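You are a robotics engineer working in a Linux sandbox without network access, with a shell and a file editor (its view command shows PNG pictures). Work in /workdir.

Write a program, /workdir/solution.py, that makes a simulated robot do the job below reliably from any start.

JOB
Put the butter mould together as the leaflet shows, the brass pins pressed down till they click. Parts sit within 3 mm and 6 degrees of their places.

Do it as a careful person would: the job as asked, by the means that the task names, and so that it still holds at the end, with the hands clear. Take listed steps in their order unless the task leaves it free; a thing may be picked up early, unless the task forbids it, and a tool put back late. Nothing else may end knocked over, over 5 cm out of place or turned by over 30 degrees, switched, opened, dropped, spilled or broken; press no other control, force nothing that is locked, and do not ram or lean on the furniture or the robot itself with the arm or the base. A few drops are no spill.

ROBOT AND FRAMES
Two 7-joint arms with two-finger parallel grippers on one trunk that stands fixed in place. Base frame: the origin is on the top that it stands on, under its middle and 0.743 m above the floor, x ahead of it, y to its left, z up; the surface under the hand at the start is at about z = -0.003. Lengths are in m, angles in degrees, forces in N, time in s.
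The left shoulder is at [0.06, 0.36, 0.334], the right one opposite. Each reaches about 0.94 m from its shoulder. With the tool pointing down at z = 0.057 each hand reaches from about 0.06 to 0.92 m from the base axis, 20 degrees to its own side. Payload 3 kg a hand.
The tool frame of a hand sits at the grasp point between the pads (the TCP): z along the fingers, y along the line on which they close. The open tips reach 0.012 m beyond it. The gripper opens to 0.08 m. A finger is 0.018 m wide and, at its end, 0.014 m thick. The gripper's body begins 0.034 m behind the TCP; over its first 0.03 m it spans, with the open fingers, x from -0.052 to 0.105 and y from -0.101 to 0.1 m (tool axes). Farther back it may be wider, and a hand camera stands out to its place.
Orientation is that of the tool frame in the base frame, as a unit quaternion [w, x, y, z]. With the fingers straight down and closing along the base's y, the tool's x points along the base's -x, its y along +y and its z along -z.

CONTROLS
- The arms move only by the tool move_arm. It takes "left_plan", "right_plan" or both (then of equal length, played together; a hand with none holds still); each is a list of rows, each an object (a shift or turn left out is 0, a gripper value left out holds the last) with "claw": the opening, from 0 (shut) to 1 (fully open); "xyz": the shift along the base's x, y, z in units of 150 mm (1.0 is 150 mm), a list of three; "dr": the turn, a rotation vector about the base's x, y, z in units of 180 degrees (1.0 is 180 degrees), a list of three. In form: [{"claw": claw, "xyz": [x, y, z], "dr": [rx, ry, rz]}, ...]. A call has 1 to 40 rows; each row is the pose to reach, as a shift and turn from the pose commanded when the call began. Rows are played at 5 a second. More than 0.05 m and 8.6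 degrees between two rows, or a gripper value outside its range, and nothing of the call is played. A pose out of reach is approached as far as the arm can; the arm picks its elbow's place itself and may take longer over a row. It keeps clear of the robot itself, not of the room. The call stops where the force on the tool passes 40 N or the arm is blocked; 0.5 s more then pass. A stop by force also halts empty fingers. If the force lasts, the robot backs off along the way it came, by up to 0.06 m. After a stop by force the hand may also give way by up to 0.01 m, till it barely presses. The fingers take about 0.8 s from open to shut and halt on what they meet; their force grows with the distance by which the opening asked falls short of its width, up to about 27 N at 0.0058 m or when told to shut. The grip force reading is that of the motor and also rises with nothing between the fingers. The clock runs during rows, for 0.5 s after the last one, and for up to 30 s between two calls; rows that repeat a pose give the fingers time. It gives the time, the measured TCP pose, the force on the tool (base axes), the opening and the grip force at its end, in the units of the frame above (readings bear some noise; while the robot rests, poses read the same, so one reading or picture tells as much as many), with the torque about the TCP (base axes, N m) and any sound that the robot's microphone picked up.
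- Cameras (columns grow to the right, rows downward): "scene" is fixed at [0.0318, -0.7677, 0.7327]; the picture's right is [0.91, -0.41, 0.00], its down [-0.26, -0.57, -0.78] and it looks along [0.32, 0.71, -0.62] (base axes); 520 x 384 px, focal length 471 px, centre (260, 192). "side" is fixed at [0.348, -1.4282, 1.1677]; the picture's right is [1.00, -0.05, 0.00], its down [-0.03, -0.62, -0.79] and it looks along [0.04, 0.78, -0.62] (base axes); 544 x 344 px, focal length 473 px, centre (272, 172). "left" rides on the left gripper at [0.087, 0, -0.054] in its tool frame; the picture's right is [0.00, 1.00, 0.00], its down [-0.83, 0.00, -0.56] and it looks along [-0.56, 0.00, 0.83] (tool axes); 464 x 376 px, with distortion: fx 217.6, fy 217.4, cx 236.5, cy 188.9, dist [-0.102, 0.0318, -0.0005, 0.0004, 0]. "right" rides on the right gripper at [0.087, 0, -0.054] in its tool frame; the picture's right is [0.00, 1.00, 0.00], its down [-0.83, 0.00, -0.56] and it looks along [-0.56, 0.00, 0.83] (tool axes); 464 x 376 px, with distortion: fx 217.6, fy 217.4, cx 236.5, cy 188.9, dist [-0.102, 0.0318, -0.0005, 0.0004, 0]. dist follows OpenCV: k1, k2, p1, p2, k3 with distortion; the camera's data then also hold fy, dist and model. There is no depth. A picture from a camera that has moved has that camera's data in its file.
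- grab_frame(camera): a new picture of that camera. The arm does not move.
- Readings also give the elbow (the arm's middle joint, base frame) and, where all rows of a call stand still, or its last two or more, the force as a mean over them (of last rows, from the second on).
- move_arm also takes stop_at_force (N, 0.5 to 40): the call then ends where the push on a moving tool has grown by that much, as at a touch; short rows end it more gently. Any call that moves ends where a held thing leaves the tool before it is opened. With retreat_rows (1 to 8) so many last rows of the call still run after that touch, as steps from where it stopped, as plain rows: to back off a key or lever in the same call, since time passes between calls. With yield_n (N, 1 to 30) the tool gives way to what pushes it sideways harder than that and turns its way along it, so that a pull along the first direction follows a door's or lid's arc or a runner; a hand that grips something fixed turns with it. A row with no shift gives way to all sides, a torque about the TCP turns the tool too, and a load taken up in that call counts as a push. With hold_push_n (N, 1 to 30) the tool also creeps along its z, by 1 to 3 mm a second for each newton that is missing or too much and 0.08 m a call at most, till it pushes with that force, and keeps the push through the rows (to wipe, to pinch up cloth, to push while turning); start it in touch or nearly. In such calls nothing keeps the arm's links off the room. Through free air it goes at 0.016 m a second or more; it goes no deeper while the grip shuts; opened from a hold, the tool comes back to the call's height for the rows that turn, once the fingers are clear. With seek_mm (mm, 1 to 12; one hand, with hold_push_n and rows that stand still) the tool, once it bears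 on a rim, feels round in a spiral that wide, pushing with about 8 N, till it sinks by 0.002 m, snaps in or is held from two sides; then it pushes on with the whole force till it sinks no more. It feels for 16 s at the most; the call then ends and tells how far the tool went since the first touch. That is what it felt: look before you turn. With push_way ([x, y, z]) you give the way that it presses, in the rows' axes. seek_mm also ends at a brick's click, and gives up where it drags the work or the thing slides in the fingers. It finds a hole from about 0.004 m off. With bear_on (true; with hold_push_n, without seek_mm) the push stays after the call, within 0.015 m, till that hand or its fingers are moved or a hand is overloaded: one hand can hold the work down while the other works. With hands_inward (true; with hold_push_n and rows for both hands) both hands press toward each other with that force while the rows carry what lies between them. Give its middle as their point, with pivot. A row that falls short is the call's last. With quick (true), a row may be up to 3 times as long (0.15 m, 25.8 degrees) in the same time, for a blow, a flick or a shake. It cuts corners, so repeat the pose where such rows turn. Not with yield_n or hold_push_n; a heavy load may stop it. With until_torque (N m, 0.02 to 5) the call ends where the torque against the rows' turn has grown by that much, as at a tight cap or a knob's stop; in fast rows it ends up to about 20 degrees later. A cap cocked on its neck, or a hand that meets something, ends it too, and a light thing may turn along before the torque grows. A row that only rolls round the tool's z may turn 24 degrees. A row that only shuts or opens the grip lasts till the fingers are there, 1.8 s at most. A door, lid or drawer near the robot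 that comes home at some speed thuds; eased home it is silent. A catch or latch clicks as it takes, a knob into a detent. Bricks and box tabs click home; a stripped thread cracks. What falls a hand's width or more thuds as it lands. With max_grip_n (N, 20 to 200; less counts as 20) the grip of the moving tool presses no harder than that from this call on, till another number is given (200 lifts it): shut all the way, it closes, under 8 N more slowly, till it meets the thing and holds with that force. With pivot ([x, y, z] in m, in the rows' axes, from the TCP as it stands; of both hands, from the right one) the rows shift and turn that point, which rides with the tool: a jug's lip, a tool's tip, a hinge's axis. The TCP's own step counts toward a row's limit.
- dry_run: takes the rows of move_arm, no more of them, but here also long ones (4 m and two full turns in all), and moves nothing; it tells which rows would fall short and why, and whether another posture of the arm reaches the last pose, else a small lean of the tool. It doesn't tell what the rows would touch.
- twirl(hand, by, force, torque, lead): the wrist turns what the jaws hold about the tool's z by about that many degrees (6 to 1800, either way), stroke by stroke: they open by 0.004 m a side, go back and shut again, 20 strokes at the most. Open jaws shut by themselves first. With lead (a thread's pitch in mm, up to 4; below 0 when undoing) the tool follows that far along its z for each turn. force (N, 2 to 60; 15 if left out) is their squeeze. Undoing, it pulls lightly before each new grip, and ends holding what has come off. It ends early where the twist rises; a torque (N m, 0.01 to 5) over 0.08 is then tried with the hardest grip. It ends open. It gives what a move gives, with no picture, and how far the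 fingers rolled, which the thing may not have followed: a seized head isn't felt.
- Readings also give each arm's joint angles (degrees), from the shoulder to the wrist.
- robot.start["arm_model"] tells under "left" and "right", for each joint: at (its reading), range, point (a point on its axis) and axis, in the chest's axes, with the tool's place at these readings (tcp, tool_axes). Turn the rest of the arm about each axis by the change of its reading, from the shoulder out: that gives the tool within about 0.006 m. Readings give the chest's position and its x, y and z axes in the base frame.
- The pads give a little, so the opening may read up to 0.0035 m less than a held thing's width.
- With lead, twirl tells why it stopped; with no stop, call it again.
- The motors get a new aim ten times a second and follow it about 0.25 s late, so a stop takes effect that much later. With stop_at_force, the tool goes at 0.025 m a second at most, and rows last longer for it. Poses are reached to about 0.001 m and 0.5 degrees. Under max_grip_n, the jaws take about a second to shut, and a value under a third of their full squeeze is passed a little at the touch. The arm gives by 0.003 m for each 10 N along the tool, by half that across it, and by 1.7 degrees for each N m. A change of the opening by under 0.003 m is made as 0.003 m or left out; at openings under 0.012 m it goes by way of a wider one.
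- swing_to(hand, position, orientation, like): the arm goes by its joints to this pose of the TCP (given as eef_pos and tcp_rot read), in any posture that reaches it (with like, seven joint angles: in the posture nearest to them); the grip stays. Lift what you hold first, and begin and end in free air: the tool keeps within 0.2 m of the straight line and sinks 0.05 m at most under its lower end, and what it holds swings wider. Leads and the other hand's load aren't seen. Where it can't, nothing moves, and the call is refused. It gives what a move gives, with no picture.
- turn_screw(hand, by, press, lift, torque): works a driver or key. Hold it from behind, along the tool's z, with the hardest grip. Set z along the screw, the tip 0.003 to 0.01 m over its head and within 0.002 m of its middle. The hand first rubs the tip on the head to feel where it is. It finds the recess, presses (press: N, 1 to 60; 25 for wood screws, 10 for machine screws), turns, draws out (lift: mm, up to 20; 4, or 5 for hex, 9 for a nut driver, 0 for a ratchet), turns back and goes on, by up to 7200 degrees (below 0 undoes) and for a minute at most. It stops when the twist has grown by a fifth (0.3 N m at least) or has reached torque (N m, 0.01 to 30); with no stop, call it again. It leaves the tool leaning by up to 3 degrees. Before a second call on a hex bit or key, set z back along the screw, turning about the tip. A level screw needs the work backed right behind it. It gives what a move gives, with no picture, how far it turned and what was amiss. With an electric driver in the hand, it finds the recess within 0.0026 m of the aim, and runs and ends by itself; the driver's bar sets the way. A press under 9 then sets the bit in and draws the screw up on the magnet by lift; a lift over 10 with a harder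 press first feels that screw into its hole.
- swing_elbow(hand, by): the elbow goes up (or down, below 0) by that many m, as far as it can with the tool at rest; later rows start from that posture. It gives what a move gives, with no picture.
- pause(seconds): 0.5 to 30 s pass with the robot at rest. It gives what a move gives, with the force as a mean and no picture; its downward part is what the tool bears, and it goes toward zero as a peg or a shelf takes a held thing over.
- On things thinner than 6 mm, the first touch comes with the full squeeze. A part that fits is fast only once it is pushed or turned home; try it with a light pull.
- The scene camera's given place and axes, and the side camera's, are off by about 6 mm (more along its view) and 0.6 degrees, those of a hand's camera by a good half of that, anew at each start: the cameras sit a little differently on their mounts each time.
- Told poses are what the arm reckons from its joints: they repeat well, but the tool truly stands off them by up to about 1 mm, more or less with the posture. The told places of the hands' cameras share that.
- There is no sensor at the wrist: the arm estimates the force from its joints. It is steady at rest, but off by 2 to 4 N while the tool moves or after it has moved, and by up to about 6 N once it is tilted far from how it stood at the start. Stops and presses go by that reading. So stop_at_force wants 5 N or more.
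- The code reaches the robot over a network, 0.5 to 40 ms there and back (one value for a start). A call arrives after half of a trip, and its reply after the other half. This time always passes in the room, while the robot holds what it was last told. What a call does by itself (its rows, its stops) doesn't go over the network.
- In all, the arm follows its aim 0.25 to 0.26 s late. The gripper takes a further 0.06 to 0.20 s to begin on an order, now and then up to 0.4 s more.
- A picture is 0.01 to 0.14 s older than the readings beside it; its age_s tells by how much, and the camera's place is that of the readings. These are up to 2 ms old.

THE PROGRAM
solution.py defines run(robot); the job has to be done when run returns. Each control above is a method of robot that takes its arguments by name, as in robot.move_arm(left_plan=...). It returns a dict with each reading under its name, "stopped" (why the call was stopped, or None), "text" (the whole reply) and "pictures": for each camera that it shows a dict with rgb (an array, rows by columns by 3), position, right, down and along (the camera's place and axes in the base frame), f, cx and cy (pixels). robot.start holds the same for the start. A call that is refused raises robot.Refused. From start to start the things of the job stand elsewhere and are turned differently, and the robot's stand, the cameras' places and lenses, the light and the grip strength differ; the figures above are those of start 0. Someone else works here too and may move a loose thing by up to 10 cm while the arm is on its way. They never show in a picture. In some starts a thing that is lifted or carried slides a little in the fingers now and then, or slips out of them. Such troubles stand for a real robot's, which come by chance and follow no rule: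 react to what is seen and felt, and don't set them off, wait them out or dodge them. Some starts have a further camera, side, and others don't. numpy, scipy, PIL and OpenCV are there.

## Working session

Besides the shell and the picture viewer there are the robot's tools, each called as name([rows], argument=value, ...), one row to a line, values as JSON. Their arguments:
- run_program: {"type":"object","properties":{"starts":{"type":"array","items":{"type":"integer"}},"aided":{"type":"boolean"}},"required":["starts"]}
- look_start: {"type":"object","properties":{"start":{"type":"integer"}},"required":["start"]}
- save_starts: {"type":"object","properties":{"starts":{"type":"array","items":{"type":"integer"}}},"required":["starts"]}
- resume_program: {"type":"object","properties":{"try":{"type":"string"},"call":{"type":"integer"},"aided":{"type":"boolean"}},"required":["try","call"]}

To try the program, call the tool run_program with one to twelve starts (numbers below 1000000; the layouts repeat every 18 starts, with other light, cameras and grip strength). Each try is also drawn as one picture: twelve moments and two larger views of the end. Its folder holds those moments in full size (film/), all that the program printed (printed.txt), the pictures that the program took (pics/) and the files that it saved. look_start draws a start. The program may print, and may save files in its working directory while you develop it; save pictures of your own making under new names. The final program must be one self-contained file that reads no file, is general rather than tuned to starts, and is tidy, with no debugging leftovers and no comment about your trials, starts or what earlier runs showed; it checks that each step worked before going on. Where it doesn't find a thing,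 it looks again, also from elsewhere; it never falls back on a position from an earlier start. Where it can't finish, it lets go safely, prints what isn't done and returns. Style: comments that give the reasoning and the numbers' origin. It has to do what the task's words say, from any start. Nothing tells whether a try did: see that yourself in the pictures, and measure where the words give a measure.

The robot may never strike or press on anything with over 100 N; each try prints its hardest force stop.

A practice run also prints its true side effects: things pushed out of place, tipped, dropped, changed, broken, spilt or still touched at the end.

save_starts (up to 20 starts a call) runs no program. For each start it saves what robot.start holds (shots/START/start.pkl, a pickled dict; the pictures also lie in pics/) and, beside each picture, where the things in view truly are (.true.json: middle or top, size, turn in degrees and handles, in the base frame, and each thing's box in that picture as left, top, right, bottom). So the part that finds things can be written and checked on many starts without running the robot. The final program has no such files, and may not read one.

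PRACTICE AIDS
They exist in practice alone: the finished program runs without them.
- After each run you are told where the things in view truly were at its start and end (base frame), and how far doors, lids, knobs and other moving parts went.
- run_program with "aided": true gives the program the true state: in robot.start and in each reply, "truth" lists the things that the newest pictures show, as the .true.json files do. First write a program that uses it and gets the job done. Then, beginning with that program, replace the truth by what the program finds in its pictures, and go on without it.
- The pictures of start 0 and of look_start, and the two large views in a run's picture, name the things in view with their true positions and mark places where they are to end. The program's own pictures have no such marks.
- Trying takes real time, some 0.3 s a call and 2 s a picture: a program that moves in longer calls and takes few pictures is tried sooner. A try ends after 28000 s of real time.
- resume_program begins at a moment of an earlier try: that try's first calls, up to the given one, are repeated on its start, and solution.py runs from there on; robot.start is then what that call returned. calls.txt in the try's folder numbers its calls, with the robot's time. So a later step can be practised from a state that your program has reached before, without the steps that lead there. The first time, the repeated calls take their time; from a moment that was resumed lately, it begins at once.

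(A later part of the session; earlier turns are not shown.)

```bash
cd /workdir && sed -n 420,830p solution.py
```

```text
        # Colours are taken relative to the table's grey: the darker of the nearly neutral pixels.
        logs = np.log(cv2.GaussianBlur(self.image, (0, 0), 0.8) + 10)
        neutral = logs[self.free_depth > 8]
        warmth = neutral[:, 0] - neutral[:, 2]
        neutral = neutral[warmth < np.percentile(warmth, 5) + 0.2]
        grey = np.median(neutral[neutral[:, 1] <= np.percentile(neutral[:, 1], 60)], 0)
        red, green, blue = cv2.split(logs - grey)
        warmth = red - blue  # table within 0.08, walls and leaflet 0.1, drainers 0.25, wood and brass more
        wood = np.clip((warmth - 0.11) / 0.1, 0, 1)
        reddish = np.clip(((red - green) / np.maximum(warmth, 0.01) - 0.33) / 0.08, 0, 1)  # pale 0.32, red 0.42
        light = np.clip((warmth + 0.12 * green - 0.08) / 0.06, 0, 1)
        white = np.clip((0.35 - warmth) / 0.1, 0, 1) * (blue > 0.3)
        # For each colour, from 1 where a pixel has it to 0 where it shows the table.
        self.evidence = {"yellow": wood * (1 - 0.25 * reddish), "red": wood * (0.6 + 0.4 * reddish),
                         "brass": np.clip((green - blue - 0.3) / 0.2, 0, 1),  # wood 0.2 to 0.5, brass 0.45 to 1
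                         "light": light, "paper": light * (1 + white) / 2}  # its drawings look like wood
        self.gold = np.clip(150 * (green - blue), 0, 255)  # brass mirrors light and dark, but keeps this hue

    @property
    def T(self):
        return self.rest @ from_vector(self.mount.offset + self.offset)

    def project(self, points):
        """Pixel indices and depths. The told centre counts from a pixel's corner, hence the half."""
        x, y, depth = np.moveaxis(apply(inv(self.T), points), -1, 0)
        x, y = (np.where(depth > 0.01, np.clip(c / np.maximum(depth, 0.01), -3, 3), 3) for c in (x, y))
        k1, k2, p1, p2, k3 = self.lens
        r = x * x + y * y
        gain = 1 + r * (k1 + r * (k2 + r * k3)) + 2 * (p1 * y + p2 * x)
        return np.stack([x * gain + p2 * r, y * gain + p1 * r], -1) * self.focal + self.centre - 0.5, depth

    def rays_of(self, pixels):
        """The points at unit depth that these pixels show, in the camera's axes."""
        bent = ((pixels + 0.5 - self.centre) / self.focal).reshape(-1, 1, 2)
        return np.c_[cv2.undistortPoints(bent, np.eye(3), self.lens)[:, 0], np.ones(len(bent))]

    def depth_of(self, boxes):
        """The depth at which each pixel's ray meets one of the boxes; 9 m where it meets none."""
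        depth = np.full(self.rays.shape[1], 9, np.float32)
        for T, size in zip((inv(boxes.T) @ self.T).astype(np.float32), boxes.size.astype(np.float32)):
            slowness = 1 / (T[:3, :3] @ self.rays + 1e-12)
            middle, half = -T[:3, 3:] * slowness, (size[:3, None] + size[3]) * abs(slowness)
            enters, leaves = (middle - half).max(0), (middle + half).min(0)
            depth = np.where((0 < enters) & (enters < leaves), np.minimum(depth, enters), depth)
        return depth.reshape(len(self.image) // 2, -1).repeat(2, 0).repeat(2, 1)

    def behind(self, points, things):
        """Which points the things hide."""
        hidden, eye = np.zeros(len(points), bool), self.T[:3, 3]
        for thing in things:
            back = inv(thing.T)
            hidden |= thing.shape.hides(apply(back, eye), apply(back, points))
        return hidden

    def edges(self, thing, things, reach):
        """Look for the thing's edges within `reach` pixels of where its model puts them.

        For each model point: how many pixels outward the edge lies (miss), how clear it is
        (weight), by how many pixels a shift of the point would move it (slope), and whether
        the colours on its two sides are the expected ones.
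        """
        T, eye = thing.T, self.T[:3, 3]
        points, along, outward = thing.shape.outline(apply(inv(T), eye), 3 / self.focal[0])
        points = apply(T, points)
        pixels, depth = self.project(points)
        column, row = np.clip(pixels + 0.5, 0, np.array(self.free_depth.shape[::-1]) - 1).astype(int).T
        seen = (0.011 < depth) & (depth < self.free_depth[row, column])
        if seen.any():
            nearer = points + (eye - points) * 2 * MM / depth[:, None]  # an edge that rests on something shows
            seen &= ~self.behind(nearer, [other for other in things if other is not thing])
        if not seen.any():
            return Edges(points[seen], points[seen], *np.zeros((3, 0)))
        points, pixels = points[seen], pixels[seen]
        motion = (self.project(points[:, None] + 1e-5 * np.eye(3))[0] - pixels[:, None]) / 1e-5
        tangent = np.einsum("nij,ni->nj", motion, along[seen] @ T[:3, :3].T)
        tangent /= norm(tangent, axis=1, keepdims=True)
        normal = tangent[:, ::-1] * (1, -1)
        normal *= np.where(np.einsum("nij,ni,nj->n", motion, outward[seen] @ T[:3, :3].T, normal) < 0, -1, 1)[:, None]
        slopes = np.einsum("nij,nj->ni", motion, normal)

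        def across(steps, aside=0):
            return (pixels + aside * tangent)[:, None] + steps[:, None] * normal[:, None]

        steps = np.arange(-reach - 1, reach + 1.1, 0.5)
        image = np.dstack([self.gold, self.image[..., 2]]) if thing.shape is PIN else self.image
        profile = sum(sample(image, across(steps, k), cv2.INTER_CUBIC) for k in (-1, 0, 1)) / 3
        change, steps = norm(profile[:, 2:] - profile[:, :-2], axis=2), steps[2:-2]
        peaks = (change[:, 1:-1] >= change[:, :-2]) & (change[:, 1:-1] > change[:, 2:])
        # Colour bleeds by about 2 pixels, so the outside is judged at 3.5.
        evidence = self.evidence[thing.shape.colour]
        if thing.shape is PIN:  # brass is yellower than whatever lies behind it
            inside, outside = (sample(self.gold, across(steps + k)) for k in (-2.5, 3.5))
            colours = sample(evidence, across(steps - 2.5)) * np.clip((inside - outside) / 20, 0, 1)
        else:  # wood has the table behind it, or the wood of a known thing; the leaflet has any colour
            beside = eye + 9 * (points + 3.5 * slopes / (slopes ** 2).sum(1, keepdims=True) - eye)
            backed, printed = (self.behind(beside, [t for t in things if (t.shape is LEAFLET) == k])[:, None]
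                               for k in (False, True))
            inside, outside = (sample(evidence, across(steps + k)) for k in (-1, 3.5))
            colours = inside * (1 - abs(np.minimum(2 * outside, 1) - backed) * (1 - 0.7 * printed))
        best = (peaks * change[:, 1:-1] * (0.1 + colours) * np.exp(-(steps / reach) ** 2)).argmax(1)
        rows = np.arange(len(points))
        before, peak, after = (change[rows, best + k] for k in range(3))
        misses = steps[best] + np.clip((before - after) / np.minimum(before - 2 * peak + after, -1e-6), -1, 1) / 4
        weights = np.clip((peak - 4) / 15, 0, 1) * peaks[rows, best]  # grain alone makes about 4 levels a pixel
        return Edges(points, slopes, misses, weights, colours[rows, best])

    def layer(self, image, points):
        return sample(image, self.project(points)[0])

    def lines(self):
        """The straight edges of wood that are over 12 pixels long, as the rays to their ends."""
        detector = cv2.createLineSegmentDetector(scale=1, quant=1)
        red = np.sqrt(self.image[..., 0] * 255)  # the root lightens the shadows
        found = [detector.detect(image.astype(np.uint8))[0] for image in (red, self.gold)] + [np.zeros(4)]
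        ends = np.concatenate([each.reshape(-1, 2, 2) for each in found if each is not None])
        wood = cv2.dilate(self.evidence["yellow"] * (self.free_depth > 8), np.ones((5, 5)))
        wanted = (norm(BOTH @ ends, axis=1) > 12) & (sample(wood, ends.mean(1)[None])[0] > 0.7)
        return unit(self.rays_of(ends) @ self.T[:3, :3].T).reshape(-1, 2, 3)[wanted]


def wires(views, centre, radius):
    """The straight edges in space, as pairs of ends, that at least three of the pictures agree on."""
    lines = [view.lines() for view in views]
    in_view = np.repeat(np.eye(len(views)), list(map(len, lines)), 0)
    rays, eyes = np.concatenate(lines), in_view @ [view.T[:3, 3] for view in views]
    normals = unit(np.cross(rays[:, 0], rays[:, 1]))  # each line spans a plane with its camera

    def support(ends, k):
        """The share of an edge's length that line k covers, fading out at 2 pixels (0.009 rad) beside it."""
        a, b = np.moveaxis(unit(ends - eyes[k, None]), 1, 0)
        off = abs(rays[k] @ unit(np.cross(a, b))[..., None]).max((1, 2), initial=0)
        at = ((rays[k] - a[:, None]) @ (b - a)[..., None])[..., 0] / (((b - a) ** 2).sum(1, keepdims=True) + 1e-12)
        return abs(at.clip(0, 1) @ BOTH) * np.clip(1.5 - off / 0.006, 0, 1)

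    def votes(shares):
        return np.minimum(shares @ in_view, 1).sum(-1)

    guesses, offsets = [], (eyes * normals).sum(1)
    for line, (eye, pair) in enumerate(zip(eyes, rays)):  # cut it with the planes of all other lines
        ends = eye + pair * ((offsets - normals @ eye)[:, None] / (normals @ pair.T + 1e-12))[..., None]
        k = np.flatnonzero((abs(normals @ normals[line]) < 0.97) & (norm(ends - centre, axis=2).max(1) < radius))
        ends = ends[k[support(ends[k], k) > 0.4]]
        if len(ends):
            shares = np.zeros((len(ends), len(rays)))
            guess, k = np.nonzero(abs(ends.mean(1) @ normals.T - offsets) < 4 * MM)
            shares[guess, k] = support(ends[guess], k)
            best = votes(shares).argmax()
            guesses.append(((votes(shares[best]) - 2) * norm(BOTH @ ends[best]) ** 0.5, line, shares[best], ends[best]))
    unused, found = np.ones(len(rays), bool), []
    for _, line, shares, ends in sorted(guesses, reverse=True):
        if unused[line] and votes(shares * unused) > 2.2:  # a line shows one edge only, which rules out most ghosts
            found.append(ends)
            unused &= shares == 0
    return found


def poses_on(shape, edges, count):
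    """Distinct poses at which a shape has an edge on one of these edges, and lies best on the others."""
    def dotted(lines, step):
        return np.vstack([np.linspace(a, b, 2 + int(norm(b - a) / step)) for a, b in lines])

    spins = np.array([turn("z", a) for a in range(0, 360, 8)])
    own = [(norm(b - a), inv(pointing(a, b))) for pair in shape.ends for a, b in (pair, pair[::-1])]
    poses = [pointing(a, b) @ spins @ back for pair in edges for a, b in (pair, pair[::-1])
             for length, back in own if length > 0.3 * shape.radius and -0.6 * length < norm(b - a) - length < 0.02]
    if not poses:
        return
    poses, tree, points = np.concatenate(poses), KDTree(dotted(shape.ends, MM)), dotted(edges, 0.015)
    gaps = tree.query((points - poses[:, None, :3, 3]) @ poses[:, :3, :3], distance_upper_bound=5 * MM)[0]
    scores = np.maximum(5 * MM - gaps, 0).sum(1)
    probes = np.c_[shape.grips[0], np.ones(8)].T
    places = poses @ probes
    for _ in range(count):
        best = poses[scores.argmax()]
        yield best
        for E in equal_turns(shape):
            scores[abs(places - best @ E @ probes).max((1, 2)) < 8 * MM] = -1


def pin_poses(views, ground, radius, known):
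    """Likely poses of pins round a point on the table, among the known boxes.

    A head is a spot, and its shaft a line from there, that is yellower than all round it.
    """
    depths, images = [np.minimum(view.free_depth, view.depth_of(known)) for view in views], []
    for view, depth in zip(views, depths):
        gold = np.maximum(view.gold, 60)  # pale wood has that much, so it equals the table
        spots = cv2.morphologyEx(gold, cv2.MORPH_TOPHAT, np.ones((21, 21)))
        spots[cv2.erode(depth, np.ones((7, 7))) < 8] /= 6  # there the yellow may be a known thing's own
        images.append(np.sqrt(cv2.GaussianBlur(np.minimum(spots, 15), (0, 0), 2)))  # a dim shaft has 15

    def yellowness(points):
        total, number = 0, 1
        for view, image, limit in zip(views, images, depths):
            pixels, depth = view.project(points)
            seen = depth < sample(limit, pixels, cv2.INTER_NEAREST)
            total, number = total + seen * sample(image, pixels), number + seen
        return (total / number) ** 2 * (points[..., 2] > ground[2])

    grid = np.mgrid[-radius:radius:0.005, -radius:radius:0.005, 0.005:0.13:0.005].T + ground
    grid, chance = np.concatenate(grid), np.random.default_rng(0)
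    scores = yellowness(grid)
    for _ in range(10):
        head, way = grid.reshape(-1, 3)[scores.argmax()], np.zeros(3)
        scores[norm(grid - head, axis=2) < 0.02] = 0
        for spread in (1, 1, 1, 0.3):  # random lines, ever closer round the best so far
            ways = unit(way + 0.1 * spread * chance.normal(size=(4000, 1, 3)))
            heads = head + spread * chance.normal(0, 3 * MM, ways.shape) + way * chance.normal(0, 0.02, (4000, 1, 1))
            lines = heads + ways * np.linspace(0, 0.096, 16)[:, None]
            head, *_, tip = lines[yellowness(np.hstack([lines, heads + cuboid(9, 9, 9)])).sum(1).argmax()]
            way = unit(tip - head)
        yield pointing(tip, head)


class Scene:
    """The table, the things found on it so far, and the ways to measure them."""

    def __init__(self):
        self.table = Frame(None, pose(), play((0.001, 0.001, 10), (0.02, 0.02, 0.001)))
        self.things = []

    def group(self, thing):
        """The thing with all that sits on it."""
        return [other for other in self.things if other.rides_on(thing)]

    def adjust(self, views, free, reaches=(8, 5, 3, 2, 2)):
        """Move the free frames till the models' edges lie on the pictures' (robust least squares)."""
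        moving = [thing for thing in self.things if any(thing.rides_on(frame) for frame in free)
                  and (thing.shape is not LEAFLET or thing in free)]  # its model is too rough to calibrate on
        stiffness = np.concatenate([frame.freedom for frame in free]) ** -2
        # What lies loose has no place to be drawn back to; there the stiffness only damps the steps.
        anchor = stiffness * np.concatenate([frame.freedom < play(20, 15) for frame in free])
        for reach in reaches:
            rows = []
            for view, thing in itertools.product(views, moving):
                edges = view.edges(thing, self.things, reach)
                effect = np.zeros((len(edges.points), len(stiffness)))
                for k, frame in enumerate(free):
                    sign = thing.rides_on(frame) - (frame in (view, view.mount))
                    if sign:
                        T = frame.carrier @ frame.hinge @ pose(frame.offset[:3]) if sign > 0 else view.T
                        moments = np.cross(edges.points - T[:3, 3], edges.slopes)
                        effect[:, 6 * k:6 * k + 6] = sign * np.c_[edges.slopes @ T[:3, :3], moments @ T[:3, :3]]
                rows.append((effect, edges.misses, edges.weights * (0.2 + 0.8 * edges.colours)))
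            effect, misses, weights = (np.concatenate(column) for column in zip(*rows))
            offsets, step = np.concatenate([frame.offset for frame in free]), np.zeros(len(stiffness))
            for tolerance in reach / np.array([1, 2, 4, 5]):  # what stays far off is some other edge
                weighted = effect.T * weights / (1 + ((misses - effect @ step) / tolerance) ** 2)
                step = np.linalg.solve(weighted @ effect + np.diag(stiffness), weighted @ misses - anchor * offsets)
            for frame, offset in zip(free, (offsets + step).reshape(-1, 6)):
                frame.offset = offset

    def match(self, things, views, apart=()):
        """How well the pictures bear the models out (0 to 1), and on how many edge points.

        It is the share of points that have an edge within a pixel, between the right
        colours. Points on the things in `apart` are left out: such edges may be theirs.
        """
        good = []
        for view, thing in itertools.product(views, things):
            edges = view.edges(thing, self.things, 2)
            near = abs(edges.misses) < (1.5 if thing.shape is PIN else 1)  # hue is more blurred
            good.extend((near * np.minimum(3 * edges.weights, 1) * edges.colours)[gap_to(apart, edges.points) > 2 * MM])
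        return sum(good) / (len(good) + 5 * len(views)), len(good)

    def floor(self, centre, cells, cell):
        """A square grid on the table's plane, along its edges."""
        line = np.arange(-cells, cells + 1) * cell
        x, y, _ = apply(inv(self.table.T), centre)
        return apply(self.table.T, np.dstack(np.meshgrid(line + x, line + y, 0, indexing="ij")))

    def on_table(self, view, margin):
        """Mask of the pixels that look onto the table's top, grown by the margin."""
        return view.depth_of(Boxes(self.table.T[None], np.array([[*(TABLE / 2 + margin), MM, 0]]))) < 8

    def find_table(self, views):
        """Lay the table's rectangle over its colour, in a map of 1 cm cells round the robot.

        Gives the views that agree with it. One that shows mostly wall takes that for the table's grey.
        """
        floor = apply(pose((0, 0, self.table.T[2, 3])), np.dstack(np.mgrid[-150:151, -150:151, :1]) * 0.01)
        dark = np.zeros(floor.shape[:2], np.float32)
        for view in views:  # things can hide the table but not feign it, so seeing it counts double
            dark += view.layer((2 - 3 * view.evidence["light"]) * (view.free_depth > 8), floor)
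        dark, best = dark.clip(-1, 1), []
        for yaw in np.arange(-90, 90, 0.5):
            turned_map = cv2.warpAffine(dark, cv2.getRotationMatrix2D((150, 150), -yaw, 1), dark.shape)
            # The robot stands on the table's near half, arms and all.
            fill = cv2.blur(turned_map, np.round(TABLE[::-1] / 0.01).astype(int))[150:192, 100:201]
            i, j = np.unravel_index(fill.argmax(), fill.shape)
            best.append((fill.max(), turn("z", yaw) @ pose((i * 0.01, j * 0.01 - 0.5, 0))))
        fill, self.table.rest = max(best, key=lambda entry: entry[0])
        if fill < 0.15:  # half of what is usual with the things on it
            raise Setback("the table was not found")
        agreeing = [view for view in views if 0.8 < np.average(
            self.on_table(view, 0.03), weights=(1 - view.evidence["light"]) * (view.free_depth > 8) + 1e-9)]
        return views if agreeing == views else self.find_table(agreeing)

    def template(self, thing, cell):
        """Points on top of the group (weights adding up to 1) and in a ring round it (to -1).

        Rows are x, y from the thing, height over the table, weight.
        """
        origin = self.table.T @ pose((*thing.rest[:2, 3], 0))
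        group = [(member.shape, inv(origin) @ member.T) for member in self.group(thing)]
        corners, rim = np.vstack([apply(T, shape.corners) for shape, T in group]), np.array([4.5, 4.5, 0]) * cell
        grid = np.stack(np.meshgrid(*map(np.arange, corners.min(0) - rim, corners.max(0) + rim, [cell] * 3)), -1)
        gaps = [shape.outside(apply(inv(T), grid.reshape(-1, 3))) for shape, T in group]
        solid = np.min(gaps, 0).reshape(grid.shape[:3]) < cell / 4
        top, covered = (solid * grid[..., 2]).max(2), solid.any(2).astype(np.uint8)
        ring = cv2.dilate(covered, np.ones((7, 7))) > cv2.dilate(covered, np.ones((3, 3)))
        rows = []
        for where, height, weight, count in ((covered > 0, top, 1, 120), (ring, 0 * top, -0.5, 70),
                                             (ring, cv2.dilate(top, np.ones((7, 7))), -0.5, 70)):
            points = np.c_[grid[where][:, 0, :2], height[where]]
            points = points[np.random.default_rng(len(rows)).permutation(len(points))[:count]]
            rows.append(np.c_[points, np.full(len(points), weight / len(points))])
        return np.vstack(rows)

    def unexplained(self, view, known):
        """Mask of the pixels that look onto the table and show neither the robot nor a known thing."""
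        mask = (view.free_depth > 8) & self.on_table(view, -0.02)
        for thing in known:
            mask &= view.depth_of(grown(thing.boxes, 3 * MM)) > 8
        return mask.astype(np.float32)

    def candidates(self, thing, views, centre, radius, widest):
        """Eight rest poses, level shifts and turns of its own, at which its colour fills its template best."""
        # A point needs a quorum of pictures to count by half; more for paper, which the white robot can feign in one.
        cell, quorum = (0.015, 3) if thing.shape is LEAFLET else (0.005, 0.3)
        template = self.template(thing, cell)
        pad, half = int(norm(template[:, :2], axis=1).max() / cell) + 2, int(radius / cell)
        floor = self.floor(centre, half + pad, cell)
        masks = [self.unexplained(view, [t for t in self.things if not t.rides_on(thing)]) for view in views]
        images = [np.dstack([(2 * view.evidence[thing.shape.colour] - 1) * mask, mask])
                  for view, mask in zip(views, masks)]
        levels, layers = np.round(template[:, 2] / (2 * cell)), {}
        for level in set(levels):
            total = sum(view.layer(image, floor + (0, 0, 2 * cell * level)) for view, image in zip(views, images))
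            layers[level] = total[..., 0] / (total[..., 1] + quorum)
        # Of turns that look the same, the smallest is taken. The leaflet faces the table's front.
        twofold = thing.T[2, 2] > 0.9 and len(equal_turns(thing.shape)) > 1
        widest = 30 if thing.shape is LEAFLET else 90 if twofold else widest
        yaws = np.arange(-widest, widest, min(widest / 10, 6))
        scores = np.zeros((len(yaws), 2 * half + 1, 2 * half + 1), np.float32)
        for score, yaw in zip(scores, yaws):
            cells = np.round(apply(turn("z", yaw), template[:, :3])[:, :2] / cell).astype(int) + pad
            for (i, j), level, weight in zip(cells, levels, template[:, 3].tolist()):
                score += weight * layers[level][i:i + len(score), j:j + len(score)]
        found = []
        for _ in range(8):
            k, i, j = np.unravel_index(scores.argmax(), scores.shape)
            x, y, _ = apply(inv(self.table.T), floor[i + pad, j + pad])
            found.append(pose((x, y, thing.rest[2, 3]), (turn("z", yaws[k]) @ thing.rest)[:3, :3]))
            scores[np.arange(k - 4, k + 5) % len(yaws), max(i - 6, 0):i + 7, max(j - 6, 0):j + 7] = -9
        return found

    def overlaps(self, thing):
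        others = [other.boxes for other in self.things if not other.rides_on(thing)]
        return bool(others) and clearance(moved(thing.T[None], thing.shape.boxes), joined(others))[0] < -8 * MM

    def best_of(self, thing, starts, views, reaches, count=1):
        """Fit from each (rest, offset) in the pictures that show most of it, and keep the best match."""
        results = []
        for thing.rest, thing.offset in starts:
            best = sorted(views, key=lambda view: -self.match([thing], [view])[1])[:count]
            self.adjust(best, [thing], reaches)
            possible = thing.parent is not self.table or not self.overlaps(thing)
            results.append((possible * self.match(self.group(thing), best)[0], thing.rest, thing.offset))
        match, thing.rest, thing.offset = max(results, key=lambda result: result[0])
        return match

    def find(self, thing, views, centre, radius, widest=180):
        """Put a thing on the table where it matches best, within the radius and widest turn; returns that match."""
        thing.offset = np.zeros(6)
        starts = [(rest, thing.offset) for rest in self.candidates(thing, views, centre, radius, widest)]
        if thing.shape is LEAFLET:  # it is so large that one picture may show just one of its edges
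            return self.best_of(thing, starts[:3], views, (20, 14, 10, 7, 5, 3), len(views))
        return self.best_of(thing, starts, views, (10, 7, 5, 3, 2))

    def guesses(self, thing, others, views, centre, radius):
        """Poses at which a thing may lie, each with its freedom: flat on the table or, for a part, any way at all."""
        def free(points):
            return np.minimum(gap_to(others, points), points[:, 2] - self.table.T[2, 3])

        shape, before = thing.shape, thing.T
        yield before, LYING  # it may only have been shoved
        if shape in (END, PIN):  # or jolted, so that it leans as far as its slot in the drainer lets it
            step, lean = (180, 12) if shape is END else (45, 7)
            for heading in range(0, 360, step):
                yield before @ turn("z", heading) @ turn("y", lean) @ turn("z", -heading), LYING
        if shape is SIDE:  # or stand with one end on the rim of its 8 mm deep slot
            yield from ((before @ place_mm(0, 0, 4) @ turn("y", 2.6 * s), LYING) for s in BOTH)
        for rest in resting_poses(shape) if shape.grips else [inv(self.table.T) @ before]:
            thing.put(self.table, rest, LYING)
            self.find(thing, views, centre, radius, 180 if shape.grips else 90)  # only what falls turns right round
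            yield thing.T, LYING
        if shape is PIN:
            ground, known = np.r_[centre[:2], self.table.T[2, 3]], joined([other.boxes for other in others])
            yield from ((T, ASTRAY) for T in pin_poses(views, ground, radius, known))
        elif shape.grips:
            strays = [ends for ends in wires(views, centre, radius)
                      if free(np.linspace(*ends, 5)).clip(0).mean() > 2.5 * MM]
            yield from ((T, ASTRAY) for T in poses_on(shape, strays[:16], 40))

    def locate(self, thing, views, centre, radius):
        """Put a thing where it matches best within the radius, however it lies there; returns that match."""
        others, results = [other for other in self.things if not other.rides_on(thing)], []
        for T, freedom in self.guesses(thing, others, views, centre, radius):
            rest = inv(self.table.T) @ T
            thing.put(self.table, rest, freedom, pose(apply(rest, thing.shape.middle)))
```

```bash
cd /workdir && sed -n 830,1240p solution.py
```

```text
            thing.put(self.table, rest, freedom, pose(apply(rest, thing.shape.middle)))
            self.adjust(views, [thing], (6, 4, 3, 2))
            possible = (apply(thing.local, thing.shape.corners)[:, 2].min() > -5 * MM
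                        and gap_to(others, thing.middle[None])[0] > 0)
            # A freer fit gains a little by chance.
            results.append((possible * self.match([thing], views, others)[0] - 0.04 * (freedom is ASTRAY), thing.T))
        match, T = max(results, key=lambda result: result[0])
        thing.put(self.table, inv(self.table.T) @ tidied(thing.shape, T), LYING)
        self.check_grooves(thing, views)
        height = apply(thing.local, thing.shape.corners)[:, 2].min()
        for other in others:  # what is stuck in a slot, or lies wholly on a drainer or the mould, goes with that
            gap = clearance(moved(T[None], thing.shape.boxes), joined([t.boxes for t in self.group(other)]))[0]
            if (other.shape is BASE or other.shape in RACKS) and gap < 3 * MM < height:
                thing.hand_to(other, SLOTTED)
                break
        return match

    def check_grooves(self, side, views):
        """Turn a side's model round if the grooves show on its other face; its outline hardly tells.

        A groove is 30 % or more darker than the wood next to it, while the grain varies by 5 %.
        """
        if side.shape is not SIDE:
            return
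        others, votes = [other for other in self.things if other is not side], 0
        for view, face, end in itertools.product(views, BOTH, BOTH):
            places = [(7, z, (0, face, 0)) for z in (12, 32, 52)] + [(4.5, 32 + 32 * up, (0, 0, up)) for up in BOTH]
            for y, z, normal in places:
                line = apply(side.T, np.array([(end * x, face * y, z) for x in range(47, 75)]) * MM)
                pixels, depth = view.project(line)
                if (unit(view.T[:3, 3] - line[0]) @ side.T[:3, :3] @ normal > 0.3
                        and (sample(view.free_depth, pixels[None]) > depth).all()
                        and not view.behind(line, others).any()):
                    light = np.log(sample(view.image[..., 0], pixels[None])[0] + 10)
                    dip = min(light[:4].mean(), light[-4:].mean()) - light[7:-7].min()
                    votes += face * (np.clip(dip, 0, 0.3) - 0.15)
        if votes < -0.2:
            side.put(side.parent, side.local @ turn("z", 180), side.freedom)

    def track(self, thing, view):
        """Measure a thing on the table anew, searching the 10 cm it may have been moved. False if it is gone."""
        before, centre = (thing.rest, thing.offset), thing.middle
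        count = self.match(self.group(thing), [view])[1]
        if count < 30:
            return True  # its place does not show
        match = self.best_of(thing, [before], [view], (4, 3, 2, 2))
        for search in (lambda: self.best_of(thing, [before], [view], (10, 7, 5, 3, 2)),
                       lambda: self.find(thing, [view], centre, 0.14, 90)):
            if match < SURE or norm(thing.middle - centre) > 4 * MM:
                fitted, other = (thing.rest, thing.offset), search()
                if other > match + 1 / np.sqrt(count):  # more than chance gains, on that many points
                    match = other
                else:
                    thing.rest, thing.offset = fitted
        match, count = self.match(self.group(thing), [view])
        if match < SEEN or count < 20:
            thing.rest, thing.offset = before
            return False
        return True

    def follow(self, part, views):
        """Measure a held part; returns the match.

        A single picture hardly shows depth, so there a sunk or freer fit counts only if it is clearly better.
        """
        level = Rotation.align_vectors([(0, 1, 0), part.parent.T[2, :3]], np.eye(3)[1:], [np.inf, 1])[0].as_matrix()
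        part.put(part.parent, part.local, HELD, pose(axes=level))
        usual, height = self.match([part], views)[1] + 1, part.middle[2]

        def fit(freedom, *starts):
            part.freedom, results = freedom, []
            for x, z, pitch in itertools.product(*starts):
                part.offset = play((x, 0, z), (0, pitch, 0))
                self.adjust(views, [part], (4, 3, 2) if freedom is HELD else (6, 4, 3, 2))
                match, count = self.match([part], views)
                handicap = 0.15 * (len(views) == 1 and abs(part.middle[2] - height) > 2.5 * MM)
                # Each point counts by what it has over chance, so a pose gains nothing by hiding edges.
                results.append((CHANCE + (match - CHANCE) * count / usual - handicap, part.offset))
            return max(results, key=lambda result: result[0])

        match, offset = fit(HELD, [0], (0, -4, -8, -13, 4), [0])
        if part.shape is not PIN or len(views) > 1:  # the holding hand sees little of a pin but its head
            pivoted = fit(PIVOTED, [0], (0, offset[2] / MM), (0, -3, 3, -9, 9))
            if pivoted[0] > match + 0.1 * (part.shape is END and len(views) == 1):  # an end piece it sees edge-on
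                match, offset = pivoted
            if match < GOOD:
                slid = fit(SLID, (0, -8, 8), (0, -10, -20), (0, -15, 15, -30, 30))
                if slid[0] > match + 0.2 / len(views):
                    match, offset = slid
        part.offset = offset
        return match
# ---------------------------------------------------------------------------
# The arms
# ---------------------------------------------------------------------------

CAMERA = pose((0.087, 0, -0.054)) @ turn("y", -34)  # a hand camera in its tool frame, looking along z
# Ways to look at a point: the camera's heading, its slant from the vertical, and a factor on its distance.
STANCES = np.array(list(itertools.product(range(-180, 180, 15), range(0, 61, 12), (1, 1.25, 1.55, 1.9))))
# The foot and the leaning pole of the stand between the arms.
STAND = joined([boxes_around([cuboid(110, 110, (0, 60)), cuboid((-110, 70), 56, (60, 115))], 5 * MM),
                capsule(np.array([0, 0, 0.11]), (-0.12, 0, 0.9), 0.03)])


def hand_solids(opening):
    """Fingers and body of a hand in its tool frame, from the gripper's data and its looks."""
    w = opening / 2 / MM
    fingers = [cuboid(width, (w * s, (w + thick) * s), z) for s in BOTH
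               for width, thick, z in ((20, 15, (-10, 12)), (21, 21, (-22, -10)), (23, 27, (-36, -22)))]
    body = [cuboid(46, 204, (-60, -34)), cuboid(64, 204, (-100, -60)), cuboid((-52, -20), 44, (-80, -45)),
            cuboid((78, 107), 26, (-78, -46)), cuboid((30, 100), 24, (-125, -70))]  # camera and its rod
    return fingers, body


def hand_boxes(opening, margin=MM):
    """The hand, with a margin round the fingers, which are aimed by eye, and thrice that round the rest."""
    fingers, body = hand_solids(opening)
    return joined([boxes_around(fingers, margin), boxes_around(body, 3 * margin)])


def backed(tools, distance):
    """Tool poses drawn back as steeply upward as the fingers can slide off what is between them."""
    way = unit((0, 0, 1, 0) - tools[..., 2, 1, None] * tools[..., 1])
    return tools + distance * way[..., None] * (0, 0, 0, 1)


def spun(v, axis, angle):
    """Vectors turned about a unit axis."""
    along, angle = (v @ axis)[..., None] * axis, angle[..., None]
    return along + np.cos(angle) * (v - along) + np.sin(angle) * np.cross(axis, v)


def angle_about(axis, u, v):
    """The turn about the axis that brings u nearest to v."""
    return np.arctan2(np.cross(u, v) @ axis, (u * v).sum(-1) - (u @ axis) * (v @ axis))


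def angle_giving(axis, u, v, product, branch):
    """The turn of u about the axis after which u . v equals the product (NaN if there is none)."""
    most = norm(np.cross(u, axis), axis=-1) * norm(np.cross(v, axis), axis=-1) + 1e-12
    cosine = (product - (u @ axis) * (v @ axis)) / most
    return angle_about(axis, u, v) + branch * np.arccos(np.where(abs(cosine) <= 1, cosine, np.nan))


class Chain:
    """Kinematics and bulk of one arm, from robot.start["arm_model"]. Works on stacks of postures."""

    def __init__(self, model, chest):
        self.rest, self.limits = np.radians(model["at"]), np.radians(model["range"])
        p = self.points = apply(chest, model["point"])
        a = np.array(model["axis"]) @ chest[:3, :3].T
        a = self.axes = a / norm(a, axis=1, keepdims=True)
        self.tool = chest @ pose(model["tcp"], Rotation.from_matrix(np.transpose(model["tool_axes"])).as_matrix())
        self.shoulder = p[0]
        self.twists = np.zeros((7, 4, 4))
        self.twists[:, :3, :3], self.twists[:, :3, 3] = np.cross(np.eye(3), a[:, None]), np.cross(p, a)
        forearm = p[4] + a[4] * ((p[3] - p[4]) @ a[4])
        flange = self.tool[:3, 2]
        # Capsules 0.1 to 0.13 m thick round the links and joint housings, by carrying joint.
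        links = [(0, capsule(p[0] - (0, 0, 0.33), p[0], 0.06)),
                 (0, capsule(p[1] - 0.07 * a[1], p[1] + 0.07 * a[1], 0.065)),
                 *[(0, capsule(p[0] - (0, 0, 0.14), p[0] + 0.07 * s * a[1], 0.055)) for s in BOTH],
                 (1, capsule(p[1], p[2], 0.06)),
                 (2, capsule(p[3] - 0.06 * a[3], p[3] + 0.06 * a[3], 0.06)),
                 (3, capsule(forearm, p[4], 0.06)),
                 (4, capsule(p[5] - 0.08 * a[5], p[5] + 0.08 * a[5], 0.05)),
                 (6, capsule(p[6] - 0.05 * flange, p[6] - 0.14 * flange, 0.05))]
        self.carrier, self.links = [j for j, _ in links], joined([c for _, c in links])
        # The arm's fixed foot is 0.14 m high and wide, and longer to the rear.
        self.foot = moved(pose(p[0] * (1, 1, 0)), boxes_around([cuboid((-90, 0), 6, (0, 100))], 0.07))
        # From 0.03 to 0.15 m over the table it is wider than it looks: it stops a part 0.097 m from the axis.
        self.collar = moved(pose(p[0] * (1, 1, 0)), boxes_around([cuboid((-90, 0), 0, (0, 150))], 0.0985))

    def shifts(self, q):
        """How each link has moved from the rest posture: (n, 7, 4, 4)."""
        angle = (np.atleast_2d(q) - self.rest)[..., None, None]
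        D = np.eye(4) + np.sin(angle) * self.twists + (1 - np.cos(angle)) * (self.twists @ self.twists)
        for j in range(1, 7):
            D[:, j] = D[:, j - 1] @ D[:, j]
        return D

    def forward(self, q):
        return self.shifts(q)[:, 6] @ self.tool

    def inverse(self, targets):
        """Postures (n, 48, 7) for n tool poses, each with a cost: infinite if it is not possible.

        The last joint is tried every 15 degrees. The other six then follow in closed
        form, in two branches, since axes 1 to 3 meet in the shoulder and 5 and 6 in the wrist.
        """
        a, (shoulder, elbow, wrist, flange) = self.axes, self.points[[0, 3, 4, 6]]
        back = (self.tool @ inv(targets))[:, None, None]  # takes each target to the rest pose

        def backward(v, joints):
            v = (back[..., :3, :3] @ v[..., None])[..., 0]
            for j in joints:
                v = spun(v, a[j], d[j])
            return v

        across = np.cross((0, 0, 1), targets[:, None, None, :3, 3] - shoulder)
        across /= norm(across, axis=-1, keepdims=True)  # axes 4 and 6 of an upright arm
        d = {6: angle_about(a[6], backward(across, ()), a[5]) + np.radians(np.arange(0, 360, 15))[:, None]}
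        reach = spun(backward(shoulder, ()) + back[..., :3, 3] - flange, a[6], d[6]) + flange - wrist
        fore, upper = wrist - elbow, shoulder - elbow
        bend = -np.sign(angle_about(a[3], fore, upper))
        d[3] = angle_giving(a[3], fore, upper, (fore @ fore + upper @ upper - (reach ** 2).sum(-1)) / 2, bend)
        folded = spun(upper, a[3], -d[3]) - fore
        d[5] = angle_giving(a[5], reach, a[4], folded @ a[4], np.array(BOTH))
        d[4] = angle_about(a[4], spun(reach, a[5], d[5]), folded)
        first, second = (backward(axis, (6, 5, 4, 3)) for axis in a[:2])
        d[2] = (angle_giving(a[2], first, a[1], 0, 1) + self.rest[2] + np.pi / 2) % np.pi - np.pi / 2 - self.rest[2]
        d[1] = angle_about(a[1], spun(first, a[2], d[2]), a[0])
        d[0] = angle_about(a[0], spun(spun(second, a[2], d[2]), a[1], d[1]), a[1])
        q = self.rest + np.stack(np.broadcast_arrays(*(d[j] for j in range(7))), -1)
        centre = self.limits.mean(1)
        q = (q - centre + np.pi) % (2 * np.pi) - np.pi + centre
        spare = np.degrees(np.minimum(q - self.limits[:, 0], self.limits[:, 1] - q).min(-1))
        lean = np.degrees(np.arccos(np.clip(backward(across, (6, 5, 4)) @ a[3], -1, 1)))
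        # An upright elbow, untwisted links and room to the joints' limits cost least.
        cost = (lean / 30) ** 2 + abs(q[..., 2]) / 4 + q[..., 4] ** 2 + np.maximum(0, 12 - spare) / 6
        cost = np.where((spare > 3) & (lean < 65), cost, np.inf)
        return q.reshape(-1, 48, 7), cost.reshape(-1, 48)

    def best(self, targets):
        q, cost = self.inverse(targets)
        return q[np.arange(len(q)), cost.argmin(1)], cost.min(1)

    def boxes(self, q, on_tool):
        D = self.shifts(q)
        links = Boxes(D[:, self.carrier] @ self.links.T, self.links.size)
        return joined([links, moved(D[:, 6] @ self.tool, on_tool)])

    def room(self, q, on_tool, obstacles):
        """Clearance of each posture from the obstacles and from the arm's own column."""
        boxes = self.boxes(q, on_tool)
        boxes.size[5:9, 3] += 0.01  # the robot places its elbow itself, so the outer links need some play
        T, size = some(boxes, 7)
        column = clearance(Boxes(inv(self.shifts(q)[:, :1]) @ T, size), some(self.links, 0, 4))
        return np.minimum(clearance(some(boxes, 5), obstacles), column - 0.005)


@cache
def grasps(shape):
    """Ways to hold a part: tool poses in its frame, their widths and costs, and which are deep and central.

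    The fingers come through any face of a grip box, 24 mm deep (a pad's length) or
    till 2 mm short of the far face. Best is upright and in the middle; where that
    leaves no room, the hand shifts along the part or tilts about the line it closes on.
    """
    found = []
    for box, axes in itertools.product(shape.grips, Rotation.create_group("O").as_matrix()):
        middle, (length, width, height) = box.mean(0), abs(np.ptp(box, axis=0) @ axes)
        if width > 0.07:
            continue
        shifts = (0,) if length < 0.05 else np.linspace(-1, 1, 3 if length < 0.1 else 5) * (length / 2 - 0.02)
        depths = np.clip(height - 0.002, 0.008, 0.024) * np.array([1] if shape.is_round else [1, 0.6])
        shut = hand_boxes(width, 0)
        for shift, depth, tilt in itertools.product(shifts, depths, (0, 14, -14, 27, -27, 40, -40, 55, -55)):
            # Tilted, a corner of the 20 mm wide tip reaches deepest.
            reach = 0.012 * np.cos(np.radians(tilt)) + 0.01 * np.sin(np.radians(abs(tilt)))
            tool = pose(middle, axes) @ pose((shift, 0, depth - reach - height / 2)) @ turn("y", tilt)
            if clearance(moved(tool[None], shut), shape.boxes)[0] > -MM:
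                aside = abs(shift) / 0.02 + (depth < depths[0])
                found += [(turn("z", spin) @ tool, width, abs(tilt) / 20 + aside, aside == 0)
                          for spin in ((0, 30, 60) if shape.is_round else (0,))]
    return [np.array(column) for column in zip(*found)]


def touches(*tilts):
    """Tool poses that set the shut fingertips on the origin (tilted, their lower edge), and their costs."""
    ways = list(itertools.product(range(0, 360, 15), sorted({s * tilt for tilt in tilts for s in BOTH})))
    tools = [turn("z", yaw) @ DOWN @ turn("y", tilt) @ pose((0.007 * np.sign(tilt), 0, -0.012)) for yaw, tilt in ways]
    return np.array(tools), abs(np.array(ways)[:, 1]) / 10


class Arm:
    """One arm's controls. All arms share `readings`, the robot's latest reply."""

    def __init__(self, robot, hand, readings):
        self.robot, self.hand, self.readings = robot, hand, readings
        chest = pose(readings["chest position"], np.transpose(readings["chest axes"]))
        self.chain = Chain(readings["arm_model"][hand], chest)
        self.mount = Frame(None, pose(), play(3, 0.35))  # how its camera sits off the told pose
        self.hold = pose()  # its load's pose in the tool frame when it was taken
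        self.parked = False
        self.failures = []  # tool poses that it could not get to
        self.clicked = False

    @property
    def T(self):
        w, x, y, z = self.readings[self.hand + "_tcp_rot"]
        return pose(self.readings[self.hand + "_eef_pos"], Rotation.from_quat([x, y, z, w]).as_matrix())

    @property
    def joints(self):
        return np.radians(self.readings[self.hand + "_joint angles"])

    @property
    def opening(self):
        return self.readings[self.hand + "_gripper_width"]

    @property
    def force(self):
        return np.array(self.readings[self.hand + "_wrist_force"])

    @property
    def boxes(self):
        hand = hand_boxes(self.opening, 0)
        T, size = some(self.chain.boxes(self.joints, hand), 0, len(self.chain.carrier))
        return joined([Boxes(T[0], size), moved(self.T, hand)])  # the told pose is more exact than the model's

    def failure(self, target, why):
        """A setback to raise; the pose is remembered, so that the next plan is another."""
        self.failures.append(target)
        return Setback(f"the {self.hand} arm {why}")

    def aversion(self, targets):
        """Extra cost of tool poses over or under a failed one, fading out at 6 cm or about 35 degrees."""
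        cost = np.zeros(len(targets))
        for gap in (targets - T for T in self.failures):
            unlike = norm(gap[:, :2, 3], axis=1) / 0.06 + norm(gap[:, :3, :3], axis=(1, 2)) / 0.85
            cost += 12 * np.maximum(1 - unlike, 0)
        return cost

    def play(self, rows, **options):
        reply = self.robot.move_arm(**{self.hand + "_plan": rows}, **options)
        self.readings.update(reply)
        self.clicked |= any(sound in str(reply.get("heard")) for sound in ("snap", "click"))

    def rows_to(self, target, step):
        shift, twist = (target - self.T)[:3, 3], to_vector(target @ inv(self.T))[3:]
        count = min(40, 1 + int(max(norm(shift) / step, np.degrees(norm(twist)) / 6)))
        return [{"xyz": (shift * t / 0.15).tolist(), "dr": (twist * t / np.pi).tolist()}
                for t in np.arange(1, count + 1) / count]

    def rehearse(self, *way):
        """Make sure that the robot's own guard and joint limits allow straight moves through these poses."""
        rows = self.rows_to(way[0], 0.015) if len(way) == 1 else [self.rows_to(T, 1)[-1] for T in way]
        if "fall short" in self.robot.dry_run(**{self.hand + "_plan": rows})["text"]:
            raise self.failure(way[-1], "cannot reach its goal")

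    def move(self, target, step=0.03, **options):
        """A straight move of the tool, `step` a row."""
        self.play(self.rows_to(target, step), **options)

    def set_opening(self, width):
        self.play([{"claw": min(1.0, float(width) / 0.08)}])

    def swing(self, goal, on_tool, obstacles):
        """Go to a posture by a free way."""
        self.parked = False
        for q in self.route(goal, on_tool, obstacles):
            T = self.chain.forward(q)[0]
            x, y, z, w = Rotation.from_matrix(T[:3, :3]).as_quat().tolist()
            try:
                self.readings.update(self.robot.swing_to(hand=self.hand, position=T[:3, 3].tolist(),
                                                         orientation=[w, x, y, z], like=np.degrees(q).tolist()))
            except self.robot.Refused:
                # Then the same way in straight pieces, which cut its arcs by under 1 cm.
                count = min(40, 2 + int(abs(q - self.joints).sum() / 0.3))
                pieces = self.chain.forward(np.linspace(self.joints, q, count)[1:])
                self.rehearse(*pieces)
                for piece in pieces:
                    self.move(piece)
                    if self.readings["stopped"] or differs(self.T, piece, 0.01, 5):
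                        break
            if self.readings["stopped"] or differs(self.T, T, 0.01, 5):
                self.readings.update(self.robot.pause(seconds=1))  # cut short, the arm is still braking
                raise self.failure(T, "did not get through")

    def bearing(self, point):
        x, y = (point - self.chain.shoulder)[:2]
        return np.degrees(np.arctan2(y, x))

    def out(self, bearing, radius, height):
        """A frame at this bearing and distance from the shoulder, with x pointing outward."""
        return pose(self.chain.shoulder * (1, 1, 0)) @ turn("z", bearing) @ pose((radius, 0, height))

    def stances(self, point, distance):
        """The tool poses for STANCES; headings count from the point's bearing."""
        return np.array([pose(point) @ turn("z", self.bearing(point) + heading) @ turn("y", -slant) @ DOWN
                         @ pose((0, 0, -distance * factor)) for heading, slant, factor in STANCES]) @ inv(CAMERA)

    def route(self, goal, on_tool, obstacles):
        """Postures to swing through: straight in the joints if that is free.

        Else a tree of ways grows from each end towards high postures till the two meet.
        """
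        chain = self.chain

        def free_part(a, b):
            """How far the straight way from a to b is free; it keeps a third back from what blocks it."""
            q = np.linspace(a, b, 3 + int(abs(b - a).max() / 0.05))
            blocked = chain.room(q, on_tool, obstacles) < margin
            return q[blocked.argmax() * 2 // 3] if blocked.any() else b

        def grow(tree, target):
            way = min(tree, key=lambda way: norm((way[-1] - target) * (1, 1, 1, 1, 0.5, 0.5, 0.3)))
            tree.append(way + [free_part(way[-1], target)])
            return tree[-1]

        def targets():
            yield goal
            attitudes = [turn("z", -self.bearing(T[:3, 3])) @ pose(axes=T[:3, :3])
                         for T in chain.forward([self.joints, goal])]
            draws = np.random.default_rng(0).uniform((-140, 0.22, 0.25, 0), (140, 0.6, 0.85, 360), (400, 4))
            q, cost = chain.best(np.array([self.out(*place) @ turn("z", spin) @ attitude
                                           for *place, spin in draws for attitude in attitudes]))
            slews = np.linspace(self.joints[0], goal[0], 7)  # also each end's posture, turned at the shoulder
            q = np.vstack([q[cost < 2]] + [np.r_[slew, end[1:]] for slew in slews for end in (self.joints, goal)])
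            q = q[chain.room(q, on_tool, obstacles) > margin]
            yield from q[np.argsort(norm(q - self.joints, axis=1) ** 2 + norm(q - goal, axis=1) ** 2)]
```

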